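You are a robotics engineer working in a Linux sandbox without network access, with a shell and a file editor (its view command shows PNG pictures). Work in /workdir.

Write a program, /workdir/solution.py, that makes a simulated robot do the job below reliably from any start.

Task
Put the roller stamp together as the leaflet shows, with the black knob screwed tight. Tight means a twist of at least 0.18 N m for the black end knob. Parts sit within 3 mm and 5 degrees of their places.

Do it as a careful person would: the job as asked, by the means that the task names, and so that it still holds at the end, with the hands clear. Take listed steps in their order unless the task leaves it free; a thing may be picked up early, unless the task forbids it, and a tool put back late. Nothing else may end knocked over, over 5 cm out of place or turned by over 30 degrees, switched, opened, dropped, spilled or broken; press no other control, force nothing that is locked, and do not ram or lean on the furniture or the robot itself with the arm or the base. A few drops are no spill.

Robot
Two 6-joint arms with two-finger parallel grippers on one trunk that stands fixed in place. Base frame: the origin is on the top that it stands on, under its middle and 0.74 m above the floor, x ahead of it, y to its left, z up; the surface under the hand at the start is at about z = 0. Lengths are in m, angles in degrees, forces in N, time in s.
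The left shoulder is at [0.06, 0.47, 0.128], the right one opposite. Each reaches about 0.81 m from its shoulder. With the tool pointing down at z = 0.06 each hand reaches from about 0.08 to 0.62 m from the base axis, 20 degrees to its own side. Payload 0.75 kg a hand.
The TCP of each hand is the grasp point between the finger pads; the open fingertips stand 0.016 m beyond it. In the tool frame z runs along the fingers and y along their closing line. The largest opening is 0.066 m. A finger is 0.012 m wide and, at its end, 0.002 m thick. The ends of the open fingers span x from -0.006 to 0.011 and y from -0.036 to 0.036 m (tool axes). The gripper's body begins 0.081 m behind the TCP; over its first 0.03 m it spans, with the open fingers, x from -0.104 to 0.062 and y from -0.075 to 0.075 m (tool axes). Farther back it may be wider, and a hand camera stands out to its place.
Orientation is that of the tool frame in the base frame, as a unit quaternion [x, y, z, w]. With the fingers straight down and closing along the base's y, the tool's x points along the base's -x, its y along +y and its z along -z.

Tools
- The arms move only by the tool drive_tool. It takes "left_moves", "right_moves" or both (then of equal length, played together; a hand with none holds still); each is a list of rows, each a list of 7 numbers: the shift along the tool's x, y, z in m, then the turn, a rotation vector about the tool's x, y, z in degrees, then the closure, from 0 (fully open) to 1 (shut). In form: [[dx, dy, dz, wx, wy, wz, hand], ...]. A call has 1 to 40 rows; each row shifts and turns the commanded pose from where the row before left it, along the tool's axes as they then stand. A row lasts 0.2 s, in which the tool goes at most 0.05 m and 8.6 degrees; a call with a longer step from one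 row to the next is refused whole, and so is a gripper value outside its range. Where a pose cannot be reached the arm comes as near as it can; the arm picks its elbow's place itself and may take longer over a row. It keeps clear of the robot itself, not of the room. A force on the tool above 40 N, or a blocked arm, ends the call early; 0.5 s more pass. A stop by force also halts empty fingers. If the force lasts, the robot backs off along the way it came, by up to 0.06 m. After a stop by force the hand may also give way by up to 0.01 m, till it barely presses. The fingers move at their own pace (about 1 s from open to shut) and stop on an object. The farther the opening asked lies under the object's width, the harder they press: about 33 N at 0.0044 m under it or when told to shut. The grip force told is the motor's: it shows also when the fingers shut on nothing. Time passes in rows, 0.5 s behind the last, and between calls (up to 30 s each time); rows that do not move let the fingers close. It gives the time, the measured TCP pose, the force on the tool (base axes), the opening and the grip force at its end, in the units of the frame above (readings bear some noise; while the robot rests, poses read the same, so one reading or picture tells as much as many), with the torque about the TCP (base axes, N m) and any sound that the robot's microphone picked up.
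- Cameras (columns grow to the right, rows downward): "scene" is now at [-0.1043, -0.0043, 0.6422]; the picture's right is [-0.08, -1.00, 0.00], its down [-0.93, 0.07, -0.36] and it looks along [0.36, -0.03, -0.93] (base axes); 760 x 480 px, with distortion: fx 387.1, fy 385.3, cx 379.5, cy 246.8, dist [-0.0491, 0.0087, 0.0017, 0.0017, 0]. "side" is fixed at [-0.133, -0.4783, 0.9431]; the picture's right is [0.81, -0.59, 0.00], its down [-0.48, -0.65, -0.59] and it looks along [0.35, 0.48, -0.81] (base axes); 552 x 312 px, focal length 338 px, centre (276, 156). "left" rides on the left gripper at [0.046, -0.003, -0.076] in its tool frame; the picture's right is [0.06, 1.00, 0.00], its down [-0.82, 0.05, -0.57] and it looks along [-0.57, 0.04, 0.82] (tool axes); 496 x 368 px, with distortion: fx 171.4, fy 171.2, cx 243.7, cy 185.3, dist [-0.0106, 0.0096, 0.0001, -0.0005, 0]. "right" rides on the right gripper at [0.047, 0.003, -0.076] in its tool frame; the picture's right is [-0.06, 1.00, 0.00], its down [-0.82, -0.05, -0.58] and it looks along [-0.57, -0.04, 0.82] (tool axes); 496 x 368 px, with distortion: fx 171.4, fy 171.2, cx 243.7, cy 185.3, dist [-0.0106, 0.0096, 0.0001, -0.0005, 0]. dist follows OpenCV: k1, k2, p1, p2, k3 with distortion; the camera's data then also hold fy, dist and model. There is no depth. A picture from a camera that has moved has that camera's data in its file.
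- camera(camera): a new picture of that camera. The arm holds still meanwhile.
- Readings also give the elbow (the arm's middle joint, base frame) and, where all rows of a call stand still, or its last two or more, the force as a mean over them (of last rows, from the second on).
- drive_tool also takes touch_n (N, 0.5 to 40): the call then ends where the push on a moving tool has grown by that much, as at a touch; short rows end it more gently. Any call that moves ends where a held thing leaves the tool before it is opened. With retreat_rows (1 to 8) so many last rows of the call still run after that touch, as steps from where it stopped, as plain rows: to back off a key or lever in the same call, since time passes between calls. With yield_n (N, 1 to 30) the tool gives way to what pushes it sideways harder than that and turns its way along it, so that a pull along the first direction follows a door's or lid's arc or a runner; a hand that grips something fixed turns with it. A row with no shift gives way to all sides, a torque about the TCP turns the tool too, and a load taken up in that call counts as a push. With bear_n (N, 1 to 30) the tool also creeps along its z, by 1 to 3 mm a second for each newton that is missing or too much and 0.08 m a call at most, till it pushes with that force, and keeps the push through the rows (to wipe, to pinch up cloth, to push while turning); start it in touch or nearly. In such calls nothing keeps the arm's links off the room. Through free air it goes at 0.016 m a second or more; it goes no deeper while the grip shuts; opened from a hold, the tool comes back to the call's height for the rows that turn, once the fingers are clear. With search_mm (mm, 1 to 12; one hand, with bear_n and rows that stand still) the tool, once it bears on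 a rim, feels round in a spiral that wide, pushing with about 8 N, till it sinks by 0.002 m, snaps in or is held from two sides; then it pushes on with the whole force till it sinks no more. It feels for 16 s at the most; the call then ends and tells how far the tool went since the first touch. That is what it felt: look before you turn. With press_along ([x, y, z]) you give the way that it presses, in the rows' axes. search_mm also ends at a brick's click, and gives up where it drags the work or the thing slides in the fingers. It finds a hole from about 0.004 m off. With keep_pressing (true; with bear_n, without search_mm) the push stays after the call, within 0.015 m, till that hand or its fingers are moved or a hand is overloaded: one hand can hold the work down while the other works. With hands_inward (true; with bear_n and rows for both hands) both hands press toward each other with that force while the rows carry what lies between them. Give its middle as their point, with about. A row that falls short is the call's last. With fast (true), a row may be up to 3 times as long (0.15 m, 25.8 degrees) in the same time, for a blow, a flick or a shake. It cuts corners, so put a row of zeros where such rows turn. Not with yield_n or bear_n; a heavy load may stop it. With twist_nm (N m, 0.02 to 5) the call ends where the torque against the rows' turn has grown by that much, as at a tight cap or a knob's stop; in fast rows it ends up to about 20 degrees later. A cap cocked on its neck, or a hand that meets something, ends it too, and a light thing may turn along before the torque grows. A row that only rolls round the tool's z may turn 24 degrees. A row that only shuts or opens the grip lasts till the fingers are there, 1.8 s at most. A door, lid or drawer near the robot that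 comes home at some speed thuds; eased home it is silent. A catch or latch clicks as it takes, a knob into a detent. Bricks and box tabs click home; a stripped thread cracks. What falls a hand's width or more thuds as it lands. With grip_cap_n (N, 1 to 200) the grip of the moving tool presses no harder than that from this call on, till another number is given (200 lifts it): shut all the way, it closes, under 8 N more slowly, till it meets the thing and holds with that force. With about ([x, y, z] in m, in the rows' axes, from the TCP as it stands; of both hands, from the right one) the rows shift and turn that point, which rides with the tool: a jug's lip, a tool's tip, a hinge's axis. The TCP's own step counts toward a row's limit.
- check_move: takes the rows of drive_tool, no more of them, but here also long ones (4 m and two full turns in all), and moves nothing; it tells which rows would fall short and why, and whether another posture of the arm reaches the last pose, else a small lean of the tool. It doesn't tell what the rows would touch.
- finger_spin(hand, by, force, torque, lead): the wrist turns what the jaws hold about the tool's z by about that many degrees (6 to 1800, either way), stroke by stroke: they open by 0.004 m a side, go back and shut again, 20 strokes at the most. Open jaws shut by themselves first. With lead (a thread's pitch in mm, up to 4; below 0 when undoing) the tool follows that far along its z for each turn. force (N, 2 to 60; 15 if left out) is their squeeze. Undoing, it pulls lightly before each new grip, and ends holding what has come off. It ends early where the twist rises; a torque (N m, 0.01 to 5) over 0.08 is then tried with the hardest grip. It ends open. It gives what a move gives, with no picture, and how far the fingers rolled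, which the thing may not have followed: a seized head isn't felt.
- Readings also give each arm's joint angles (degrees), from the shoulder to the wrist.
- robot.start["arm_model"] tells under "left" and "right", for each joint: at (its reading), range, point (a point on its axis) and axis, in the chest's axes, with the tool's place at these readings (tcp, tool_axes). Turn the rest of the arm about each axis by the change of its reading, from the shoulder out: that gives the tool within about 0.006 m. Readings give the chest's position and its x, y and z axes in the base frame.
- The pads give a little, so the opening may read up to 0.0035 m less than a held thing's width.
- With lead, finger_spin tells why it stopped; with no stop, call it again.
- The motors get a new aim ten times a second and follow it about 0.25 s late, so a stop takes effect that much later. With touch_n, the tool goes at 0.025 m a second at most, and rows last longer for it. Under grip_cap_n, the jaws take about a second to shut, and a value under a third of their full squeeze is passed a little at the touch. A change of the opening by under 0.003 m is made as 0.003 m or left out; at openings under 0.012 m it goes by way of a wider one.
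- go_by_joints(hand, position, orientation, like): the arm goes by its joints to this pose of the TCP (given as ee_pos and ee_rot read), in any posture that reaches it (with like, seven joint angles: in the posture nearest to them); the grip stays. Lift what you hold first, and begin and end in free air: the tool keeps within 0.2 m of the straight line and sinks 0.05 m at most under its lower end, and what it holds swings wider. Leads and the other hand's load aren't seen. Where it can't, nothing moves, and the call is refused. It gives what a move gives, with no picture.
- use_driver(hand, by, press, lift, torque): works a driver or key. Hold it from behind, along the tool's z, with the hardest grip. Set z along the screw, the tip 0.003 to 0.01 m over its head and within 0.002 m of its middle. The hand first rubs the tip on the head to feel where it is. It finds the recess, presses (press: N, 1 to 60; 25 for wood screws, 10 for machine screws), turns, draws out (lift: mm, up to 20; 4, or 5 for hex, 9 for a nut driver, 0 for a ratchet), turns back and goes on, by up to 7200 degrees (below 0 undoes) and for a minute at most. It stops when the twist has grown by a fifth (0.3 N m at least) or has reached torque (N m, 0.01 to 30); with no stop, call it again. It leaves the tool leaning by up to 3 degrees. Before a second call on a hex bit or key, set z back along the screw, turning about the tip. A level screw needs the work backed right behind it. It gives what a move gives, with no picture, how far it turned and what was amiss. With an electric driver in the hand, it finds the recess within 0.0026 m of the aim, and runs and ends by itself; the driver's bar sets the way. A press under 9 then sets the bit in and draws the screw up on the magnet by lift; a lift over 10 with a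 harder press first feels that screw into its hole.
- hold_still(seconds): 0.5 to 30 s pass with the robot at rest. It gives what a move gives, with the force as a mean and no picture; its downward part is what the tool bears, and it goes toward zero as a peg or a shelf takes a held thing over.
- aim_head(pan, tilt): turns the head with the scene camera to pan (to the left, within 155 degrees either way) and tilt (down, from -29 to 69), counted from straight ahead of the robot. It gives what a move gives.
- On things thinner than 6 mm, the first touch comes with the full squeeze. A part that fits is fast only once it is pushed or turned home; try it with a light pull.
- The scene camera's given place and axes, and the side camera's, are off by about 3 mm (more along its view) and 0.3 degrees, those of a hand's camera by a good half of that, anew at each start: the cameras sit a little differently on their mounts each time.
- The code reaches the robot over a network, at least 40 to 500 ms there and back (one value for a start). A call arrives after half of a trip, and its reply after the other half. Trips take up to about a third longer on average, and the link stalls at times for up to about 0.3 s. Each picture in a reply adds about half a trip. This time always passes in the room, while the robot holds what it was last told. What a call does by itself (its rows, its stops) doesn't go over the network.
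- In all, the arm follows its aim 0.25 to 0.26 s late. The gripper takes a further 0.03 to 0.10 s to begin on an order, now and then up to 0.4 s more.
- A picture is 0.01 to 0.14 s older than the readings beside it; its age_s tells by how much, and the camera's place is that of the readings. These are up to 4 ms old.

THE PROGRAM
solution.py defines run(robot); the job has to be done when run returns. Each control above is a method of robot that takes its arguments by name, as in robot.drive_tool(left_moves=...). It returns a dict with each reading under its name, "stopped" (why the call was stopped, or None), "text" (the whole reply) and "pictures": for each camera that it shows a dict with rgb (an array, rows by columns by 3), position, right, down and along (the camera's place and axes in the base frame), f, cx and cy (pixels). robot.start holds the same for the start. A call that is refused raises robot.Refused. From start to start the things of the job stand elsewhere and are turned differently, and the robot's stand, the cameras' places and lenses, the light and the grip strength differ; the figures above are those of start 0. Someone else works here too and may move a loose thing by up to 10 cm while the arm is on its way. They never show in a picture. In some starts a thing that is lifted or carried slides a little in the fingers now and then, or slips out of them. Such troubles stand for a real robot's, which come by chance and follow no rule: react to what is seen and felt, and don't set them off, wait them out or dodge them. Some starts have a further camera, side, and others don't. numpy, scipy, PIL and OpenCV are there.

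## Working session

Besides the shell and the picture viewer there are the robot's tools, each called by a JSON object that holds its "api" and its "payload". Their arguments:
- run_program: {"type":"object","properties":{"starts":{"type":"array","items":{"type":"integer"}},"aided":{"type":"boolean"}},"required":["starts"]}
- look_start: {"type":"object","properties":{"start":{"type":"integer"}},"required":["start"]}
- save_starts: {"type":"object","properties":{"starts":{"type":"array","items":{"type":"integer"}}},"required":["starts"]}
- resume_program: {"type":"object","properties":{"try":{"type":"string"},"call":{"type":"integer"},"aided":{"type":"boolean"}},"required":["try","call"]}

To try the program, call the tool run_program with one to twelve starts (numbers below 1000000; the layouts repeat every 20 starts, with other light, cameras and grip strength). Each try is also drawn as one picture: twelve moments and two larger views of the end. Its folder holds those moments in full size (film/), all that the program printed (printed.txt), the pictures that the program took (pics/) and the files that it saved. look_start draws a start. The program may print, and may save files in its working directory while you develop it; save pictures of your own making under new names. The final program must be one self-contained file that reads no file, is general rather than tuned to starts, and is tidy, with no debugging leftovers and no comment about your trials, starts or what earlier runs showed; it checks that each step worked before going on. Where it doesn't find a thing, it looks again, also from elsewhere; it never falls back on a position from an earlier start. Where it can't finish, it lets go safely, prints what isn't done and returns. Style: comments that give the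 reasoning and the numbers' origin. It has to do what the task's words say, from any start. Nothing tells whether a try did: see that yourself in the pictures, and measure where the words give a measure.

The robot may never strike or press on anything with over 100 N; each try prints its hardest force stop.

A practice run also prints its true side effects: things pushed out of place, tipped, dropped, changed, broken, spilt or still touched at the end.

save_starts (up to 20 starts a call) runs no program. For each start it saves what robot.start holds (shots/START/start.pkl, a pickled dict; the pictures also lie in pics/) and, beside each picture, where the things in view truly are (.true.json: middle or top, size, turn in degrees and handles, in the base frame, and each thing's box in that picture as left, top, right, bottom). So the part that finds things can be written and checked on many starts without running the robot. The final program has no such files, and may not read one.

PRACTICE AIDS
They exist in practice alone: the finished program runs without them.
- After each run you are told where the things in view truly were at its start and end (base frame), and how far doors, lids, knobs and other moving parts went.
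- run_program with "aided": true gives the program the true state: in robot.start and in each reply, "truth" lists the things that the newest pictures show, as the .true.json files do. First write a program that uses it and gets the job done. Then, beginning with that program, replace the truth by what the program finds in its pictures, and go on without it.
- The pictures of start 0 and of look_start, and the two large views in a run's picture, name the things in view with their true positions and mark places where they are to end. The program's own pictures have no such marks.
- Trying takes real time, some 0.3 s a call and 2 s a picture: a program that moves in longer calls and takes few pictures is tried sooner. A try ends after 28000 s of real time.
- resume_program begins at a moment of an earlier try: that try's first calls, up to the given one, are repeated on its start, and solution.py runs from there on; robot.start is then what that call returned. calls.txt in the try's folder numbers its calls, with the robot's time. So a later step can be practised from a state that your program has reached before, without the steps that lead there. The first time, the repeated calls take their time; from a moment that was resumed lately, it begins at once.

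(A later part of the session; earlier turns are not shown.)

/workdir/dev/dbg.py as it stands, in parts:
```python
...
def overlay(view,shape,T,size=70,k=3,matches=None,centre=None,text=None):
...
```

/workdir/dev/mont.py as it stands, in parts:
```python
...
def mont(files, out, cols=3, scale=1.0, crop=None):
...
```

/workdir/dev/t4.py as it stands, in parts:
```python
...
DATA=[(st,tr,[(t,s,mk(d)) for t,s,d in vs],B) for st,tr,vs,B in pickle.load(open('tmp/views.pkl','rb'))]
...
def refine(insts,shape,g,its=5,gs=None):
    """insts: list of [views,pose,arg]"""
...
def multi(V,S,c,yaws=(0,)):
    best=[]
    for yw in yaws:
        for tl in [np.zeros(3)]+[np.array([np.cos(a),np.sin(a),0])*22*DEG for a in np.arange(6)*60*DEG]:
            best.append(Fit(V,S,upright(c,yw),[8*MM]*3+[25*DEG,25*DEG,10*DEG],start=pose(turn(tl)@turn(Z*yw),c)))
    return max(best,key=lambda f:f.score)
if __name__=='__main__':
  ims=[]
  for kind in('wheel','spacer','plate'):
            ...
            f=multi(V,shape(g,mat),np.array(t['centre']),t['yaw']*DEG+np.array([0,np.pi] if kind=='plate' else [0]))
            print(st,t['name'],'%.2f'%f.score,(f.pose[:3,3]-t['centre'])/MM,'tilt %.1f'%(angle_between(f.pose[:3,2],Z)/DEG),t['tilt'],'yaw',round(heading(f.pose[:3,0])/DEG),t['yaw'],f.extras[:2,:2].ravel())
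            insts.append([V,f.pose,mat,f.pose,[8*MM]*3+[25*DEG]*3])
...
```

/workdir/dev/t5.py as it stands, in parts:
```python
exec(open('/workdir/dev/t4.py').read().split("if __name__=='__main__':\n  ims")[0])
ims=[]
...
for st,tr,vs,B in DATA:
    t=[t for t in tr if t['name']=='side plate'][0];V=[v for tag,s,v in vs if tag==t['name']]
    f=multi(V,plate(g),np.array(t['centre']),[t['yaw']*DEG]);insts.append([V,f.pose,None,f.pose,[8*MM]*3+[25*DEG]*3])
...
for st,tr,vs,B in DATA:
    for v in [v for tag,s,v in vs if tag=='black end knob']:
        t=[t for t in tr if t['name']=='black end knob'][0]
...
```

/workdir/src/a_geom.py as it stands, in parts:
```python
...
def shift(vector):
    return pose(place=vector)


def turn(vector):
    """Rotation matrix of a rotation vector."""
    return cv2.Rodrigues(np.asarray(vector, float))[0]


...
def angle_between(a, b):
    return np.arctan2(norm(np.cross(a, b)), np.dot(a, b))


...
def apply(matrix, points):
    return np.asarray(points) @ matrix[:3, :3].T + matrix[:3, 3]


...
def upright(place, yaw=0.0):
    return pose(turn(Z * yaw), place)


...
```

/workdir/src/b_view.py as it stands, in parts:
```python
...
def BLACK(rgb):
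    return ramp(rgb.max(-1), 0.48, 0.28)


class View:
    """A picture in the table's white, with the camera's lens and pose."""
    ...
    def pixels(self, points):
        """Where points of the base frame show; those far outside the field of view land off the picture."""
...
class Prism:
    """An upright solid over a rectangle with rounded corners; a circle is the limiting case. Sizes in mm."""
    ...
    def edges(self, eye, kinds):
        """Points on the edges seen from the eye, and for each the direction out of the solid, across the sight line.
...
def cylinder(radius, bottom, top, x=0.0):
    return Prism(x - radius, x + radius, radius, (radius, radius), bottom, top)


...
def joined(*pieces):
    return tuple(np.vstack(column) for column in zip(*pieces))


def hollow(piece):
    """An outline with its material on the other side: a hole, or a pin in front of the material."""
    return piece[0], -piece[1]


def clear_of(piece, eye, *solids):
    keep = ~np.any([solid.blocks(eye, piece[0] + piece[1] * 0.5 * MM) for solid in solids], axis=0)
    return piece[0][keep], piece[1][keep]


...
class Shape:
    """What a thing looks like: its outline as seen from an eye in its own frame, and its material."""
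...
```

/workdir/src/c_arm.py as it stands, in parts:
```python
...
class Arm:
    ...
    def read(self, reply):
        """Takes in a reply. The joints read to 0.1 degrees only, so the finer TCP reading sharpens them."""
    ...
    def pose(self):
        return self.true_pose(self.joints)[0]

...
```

View /workdir/tmp/a.png

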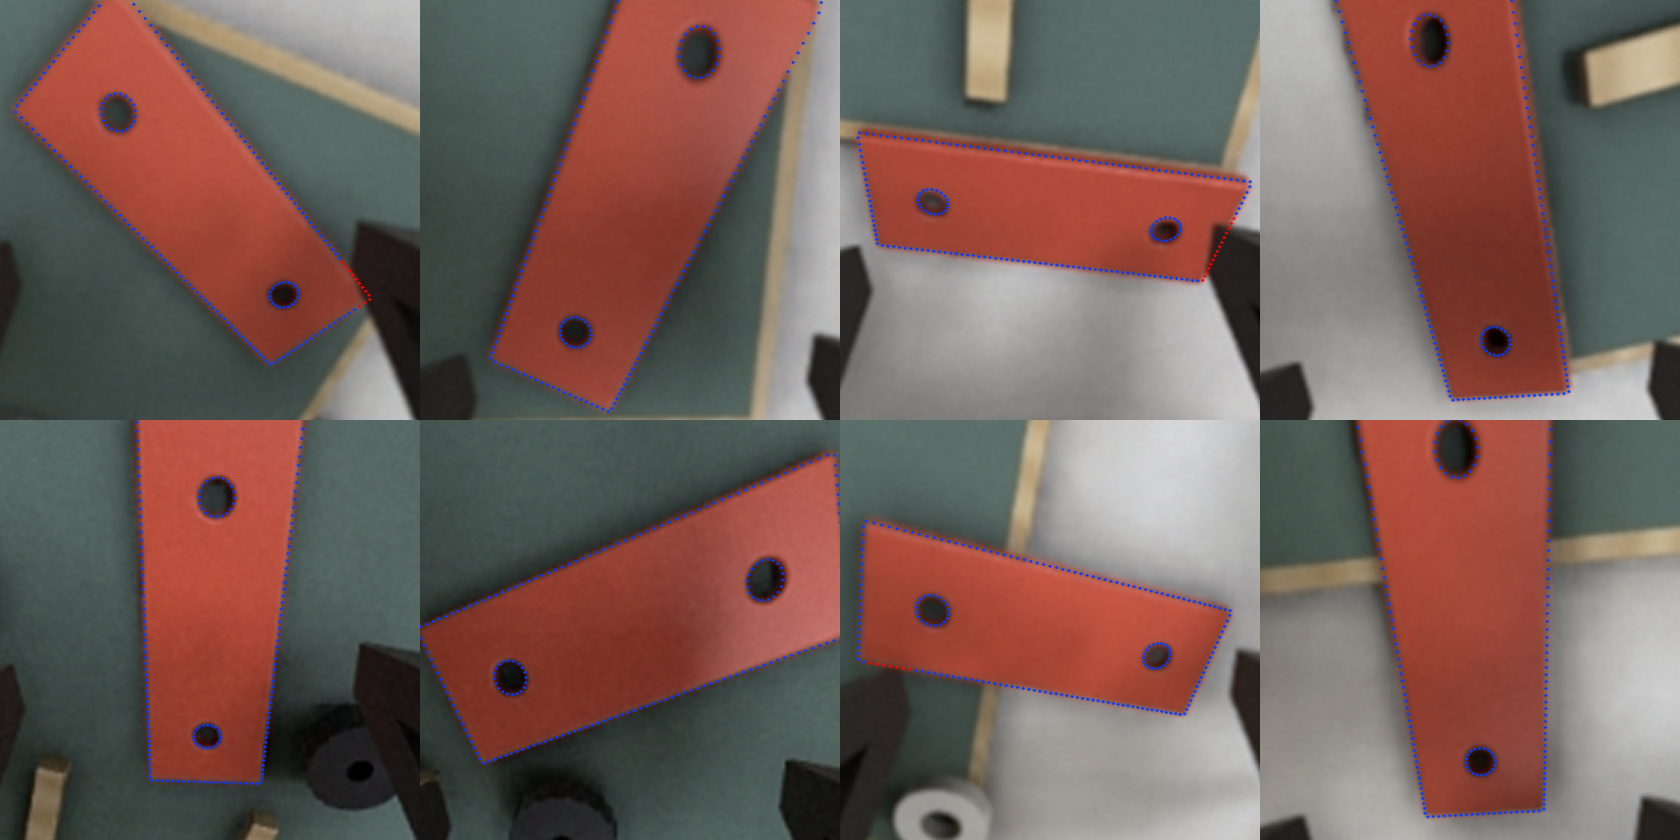

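View /workdir/tmp/b.png

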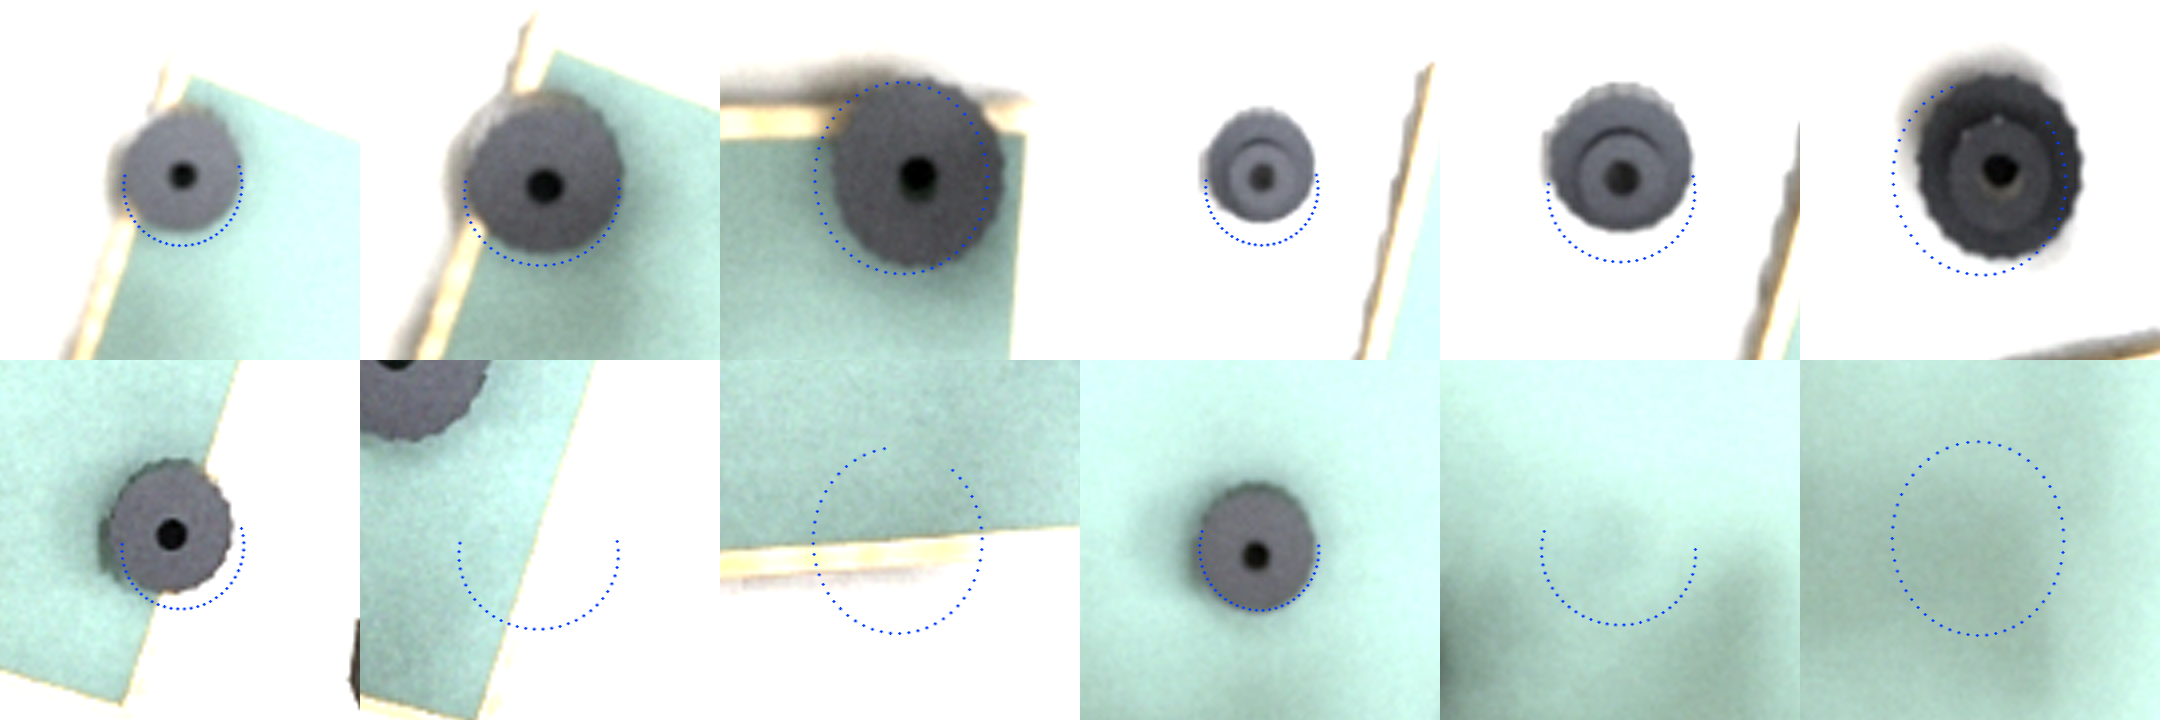

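```bash
cd /workdir; cat > dev/t6.py <<'E'
exec(open('/workdir/dev/t4.py').read().split("if __name__=='__main__':\n  ims")[0])
ims=[]
def plate(g,bev=0.8):
    a=Prism(-g[0],g[0],g[1],(1,1),-2.5,2.5,bev);b=cylinder(g[2],-2.5,2.5-bev/2,g[3]);c=cylinder(g[2],-2.5,2.5-bev/2,-g[3])
    return Shape(lambda e:joined(a.edges(e,('far',)),hollow(b.edges(e,TOP)),hollow(c.edges(e,TOP))),RED)
insts=[];g=[44,16,3.6,28.7]
for st,tr,vs,B in DATA:
    t=[t for t in tr if t['name']=='side plate'][0];V=[v for tag,s,v in vs if tag==t['name']]
    f=multi(V,plate(g),np.array(t['centre']),[t['yaw']*DEG]);insts.append([V,f.pose,0.8,f.pose,[8*MM]*3+[25*DEG]*3])
    print(st,'%.2f'%f.score,f.pose[:3,3]/MM,t['centre'],'tilt %.1f'%(angle_between(f.pose[:3,2],Z)/DEG),t['tilt'])
g=refine(insts,plate,g,3)
print([I[1][2,3] for I in insts])
def knob(g,m=None):
    d,h,o=cylinder(g[0],8-g[3],8),cylinder(g[1],-8,8-g[3]),cylinder(g[2],-8,8)
    def outline(e):
        P=[clear_of(d.edges(e,SILHOUETTE),e,h),clear_of(h.edges(e,SILHOUETTE),e,d) if e[2]>0 else h.edges(e,('foot','far'))]
        pts,ac=o.edges(e*[1,1,np.sign(e[2])],TOP)
        return joined(*P,hollow((pts*[1,1,np.sign(e[2])],ac*[1,1,np.sign(e[2])])))
    return Shape(outline,BLACK)
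insts=[];g=[12.7,7,2.9,10]
for st,tr,vs,B in DATA[:2]:
    t=[t for t in tr if t['name']=='black end knob'][0];V=[v for tag,s,v in vs if tag==t['name']]
    F=[Fit(V,knob(g),pose(turn(X*a),np.array(t['centre'])-[0.002,0.001,0]),[8*MM]*3+[5*DEG]*3) for a in(0,np.pi)]
    for f in F: print(st,'%.2f'%f.score,f.pose[:3,3]/MM,t['centre'],'tilt %.1f'%(angle_between(f.pose[:3,2],Z)/DEG),t['tilt'])
    f=F[st==6]
    insts.append([V,f.pose,None,pose(turn(X*np.pi*(st==6)),np.r_[f.pose[:2,3],t['centre'][2]]),[8*MM,8*MM,0.3*MM]+[.3*DEG]*3])
g=refine(insts,knob,g)
for I in insts:
    for v in I[0]:
        w=View.__new__(View);w.__dict__=dict(v.__dict__);w.rgb=v.rgb*2
        ims.append(overlay(w,knob(g),I[1],40,4))
def body(g,m=None):
    xb,xf,w,H,rb,rf,xp,rp,hp,rs=g
    blk=Prism(xb,xf,w,(rb,rf),8,H,1.0,2.0);pin=cylinder(rp,H,hp,xp);stud=cylinder(rs,60,72);tng=Prism(-60,19,18,(2,17),0,4)
    def outline(e):
        return joined(clear_of(blk.edges(e,('far','flanks')),e,tng),hollow(pin.edges(e,('far',))))
    return Shape(outline,RED)
def body2(g,m=None):
    S=body(g);stud=cylinder(g[9],60,72)
    def outline(e): return joined(S.outline(e),stud.edges(e,('far','flanks')))
    return Shape(outline,lambda c:np.maximum(RED(c),GREY(c)*0.7))
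insts=[];g=[-111,-34.3,18,57,8.7,4,-57.3,2.3,63.7,2.5]
for st,tr,vs,B in DATA:
    t=[t for t in tr if 'body' in t['name']][0]
    T=upright([*t['centre'][:2],0],t['yaw']*DEG)@shift(X*0.046)
    for side in('left','right'):
        V=[v for tag,s,v in vs if tag=='body' and s==side]
        f=Fit(V,body(g),T,[8*MM,8*MM,0.3*MM,0.1*DEG,0.1*DEG,3*DEG],(12,8,5,3,2,1.5))
        print(st,side,'%.2f'%f.score,gap(T,f.pose)/np.r_[[MM]*3,[DEG]*3],f.extras[:,:2].std(0))
        insts.append([V,f.pose,None,T,[8*MM,8*MM,0.3*MM,0.1*DEG,0.1*DEG,3*DEG]])
g=refine(insts,body2,g,5)
mont(ims,'tmp/a.png',6)
mont([overlay(v,body2(g),I[1],80,3,centre=v.pixels(apply(I[1],[-0.045,0,0.057]))) for I in insts[2:4] for v in I[0][1:12:2]],'tmp/b.png',4)
E
time python3 dev/t6.py
```

```text
1 0.51 [ 198.97 -217.78   11.53] [0.201, -0.217, 0.012] tilt 0.2 0
6 0.60 [ 335.39 -171.54    6.68] [0.338, -0.171, 0.008] tilt 19.4 19
8 0.59 [ 246.87 -239.65   10.61] [0.249, -0.237, 0.012] tilt 0.9 0
9 0.58 [ 238.09 -106.7     9.89] [0.237, -0.106, 0.01] tilt 10.9 10
[44.06 15.94  3.62 28.72] +- [0.12 0.05 0.03 0.09]
[44.08 15.91  3.63 28.73] +- [0.12 0.05 0.03 0.09]
[44.09 15.89  3.64 28.72] +- [0.12 0.05 0.03 0.09]
[np.float64(0.011387191742190066), np.float64(0.006378589670574651), np.float64(0.010653695865857375), np.float64(0.00968747977768624)]
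1 0.38 [ 178.13 -332.47   19.08] [0.181, -0.332, 0.017] tilt 1.9 0
1 0.23 [ 178.3  -332.53   24.41] [0.181, -0.332, 0.017] tilt 176.3 0
6 0.47 [ 192.52 -364.05    4.62] [0.196, -0.363, 0.008] tilt 2.3 180
6 0.45 [ 192.73 -364.05   10.88] [0.196, -0.363, 0.008] tilt 179.5 180
[12.82  7.19  2.94 10.37] +- [0.06 0.17 0.06 0.49]
[12.89  7.31  2.97 10.42] +- [0.06 0.12 0.06 0.43]
[12.91  7.39  2.98 10.46] +- [0.05 0.11 0.06 0.41]
[12.95  7.44  2.99 10.35] +- [0.05 0.1  0.06 0.4 ]
[12.97  7.45  3.   10.26] +- [0.05 0.09 0.06 0.39]
1 left 0.36 [-0.43  2.64  0.12  0.02 -0.03 -0.89] [0.38 0.43]
1 right 0.29 [-2.99 -1.62  0.15  0.05 -0.04 -0.66] [0.6 0.5]
6 left 0.39 [ 0.82 -0.48 -0.06  0.03  0.03 -0.02] [0.39 0.52]
6 right 0.29 [-0.71 -3.27 -0.15  0.02  0.01 -0.56] [0.58 0.38]
8 left 0.41 [ 2.57  0.86  0.15 -0.08 -0.04 -0.47] [0.54 0.38]
8 right 0.43 [-2.38 -2.16  0.42 -0.12 -0.04 -0.27] [0.46 0.57]
9 left 0.39 [-0.19  1.86  0.08 -0.    0.05  0.33] [0.43 0.24]
9 right 0.28 [ 2.94 -0.52  0.08 -0.    0.04 -0.35] [0.54 0.37]
[-111.21  -34.24   18.04   56.95    8.61    4.14  -57.22    2.27   63.68    2.53] +- [0.07 0.05 0.02 0.1  0.12 0.11 0.07 0.05 0.15 0.02]
[-111.42  -34.2    18.08   56.9     8.5     4.3   -57.18    2.26   63.66    2.55] +- [0.07 0.05 0.02 0.1  0.11 0.11 0.07 0.05 0.14 0.02]
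[-111.62  -34.15   18.11   56.86    8.44    4.39  -57.14    2.25   63.64    2.57] +- [0.07 0.05 0.02 0.1  0.11 0.11 0.06 0.05 0.14 0.02]
[-111.82  -34.09   18.14   56.85    8.39    4.59  -57.1     2.22   63.65    2.59] +- [0.07 0.05 0.02 0.1  0.1  0.1  0.06 0.04 0.13 0.02]
[-112.01  -34.05   18.17   56.83    8.35    4.63  -57.04    2.19   63.69    2.62] +- [0.07 0.05 0.02 0.09 0.1  0.1  0.06 0.04 0.13 0.02]
real	0m13.881s
user	0m20.858s
sys	0m0.530s
```

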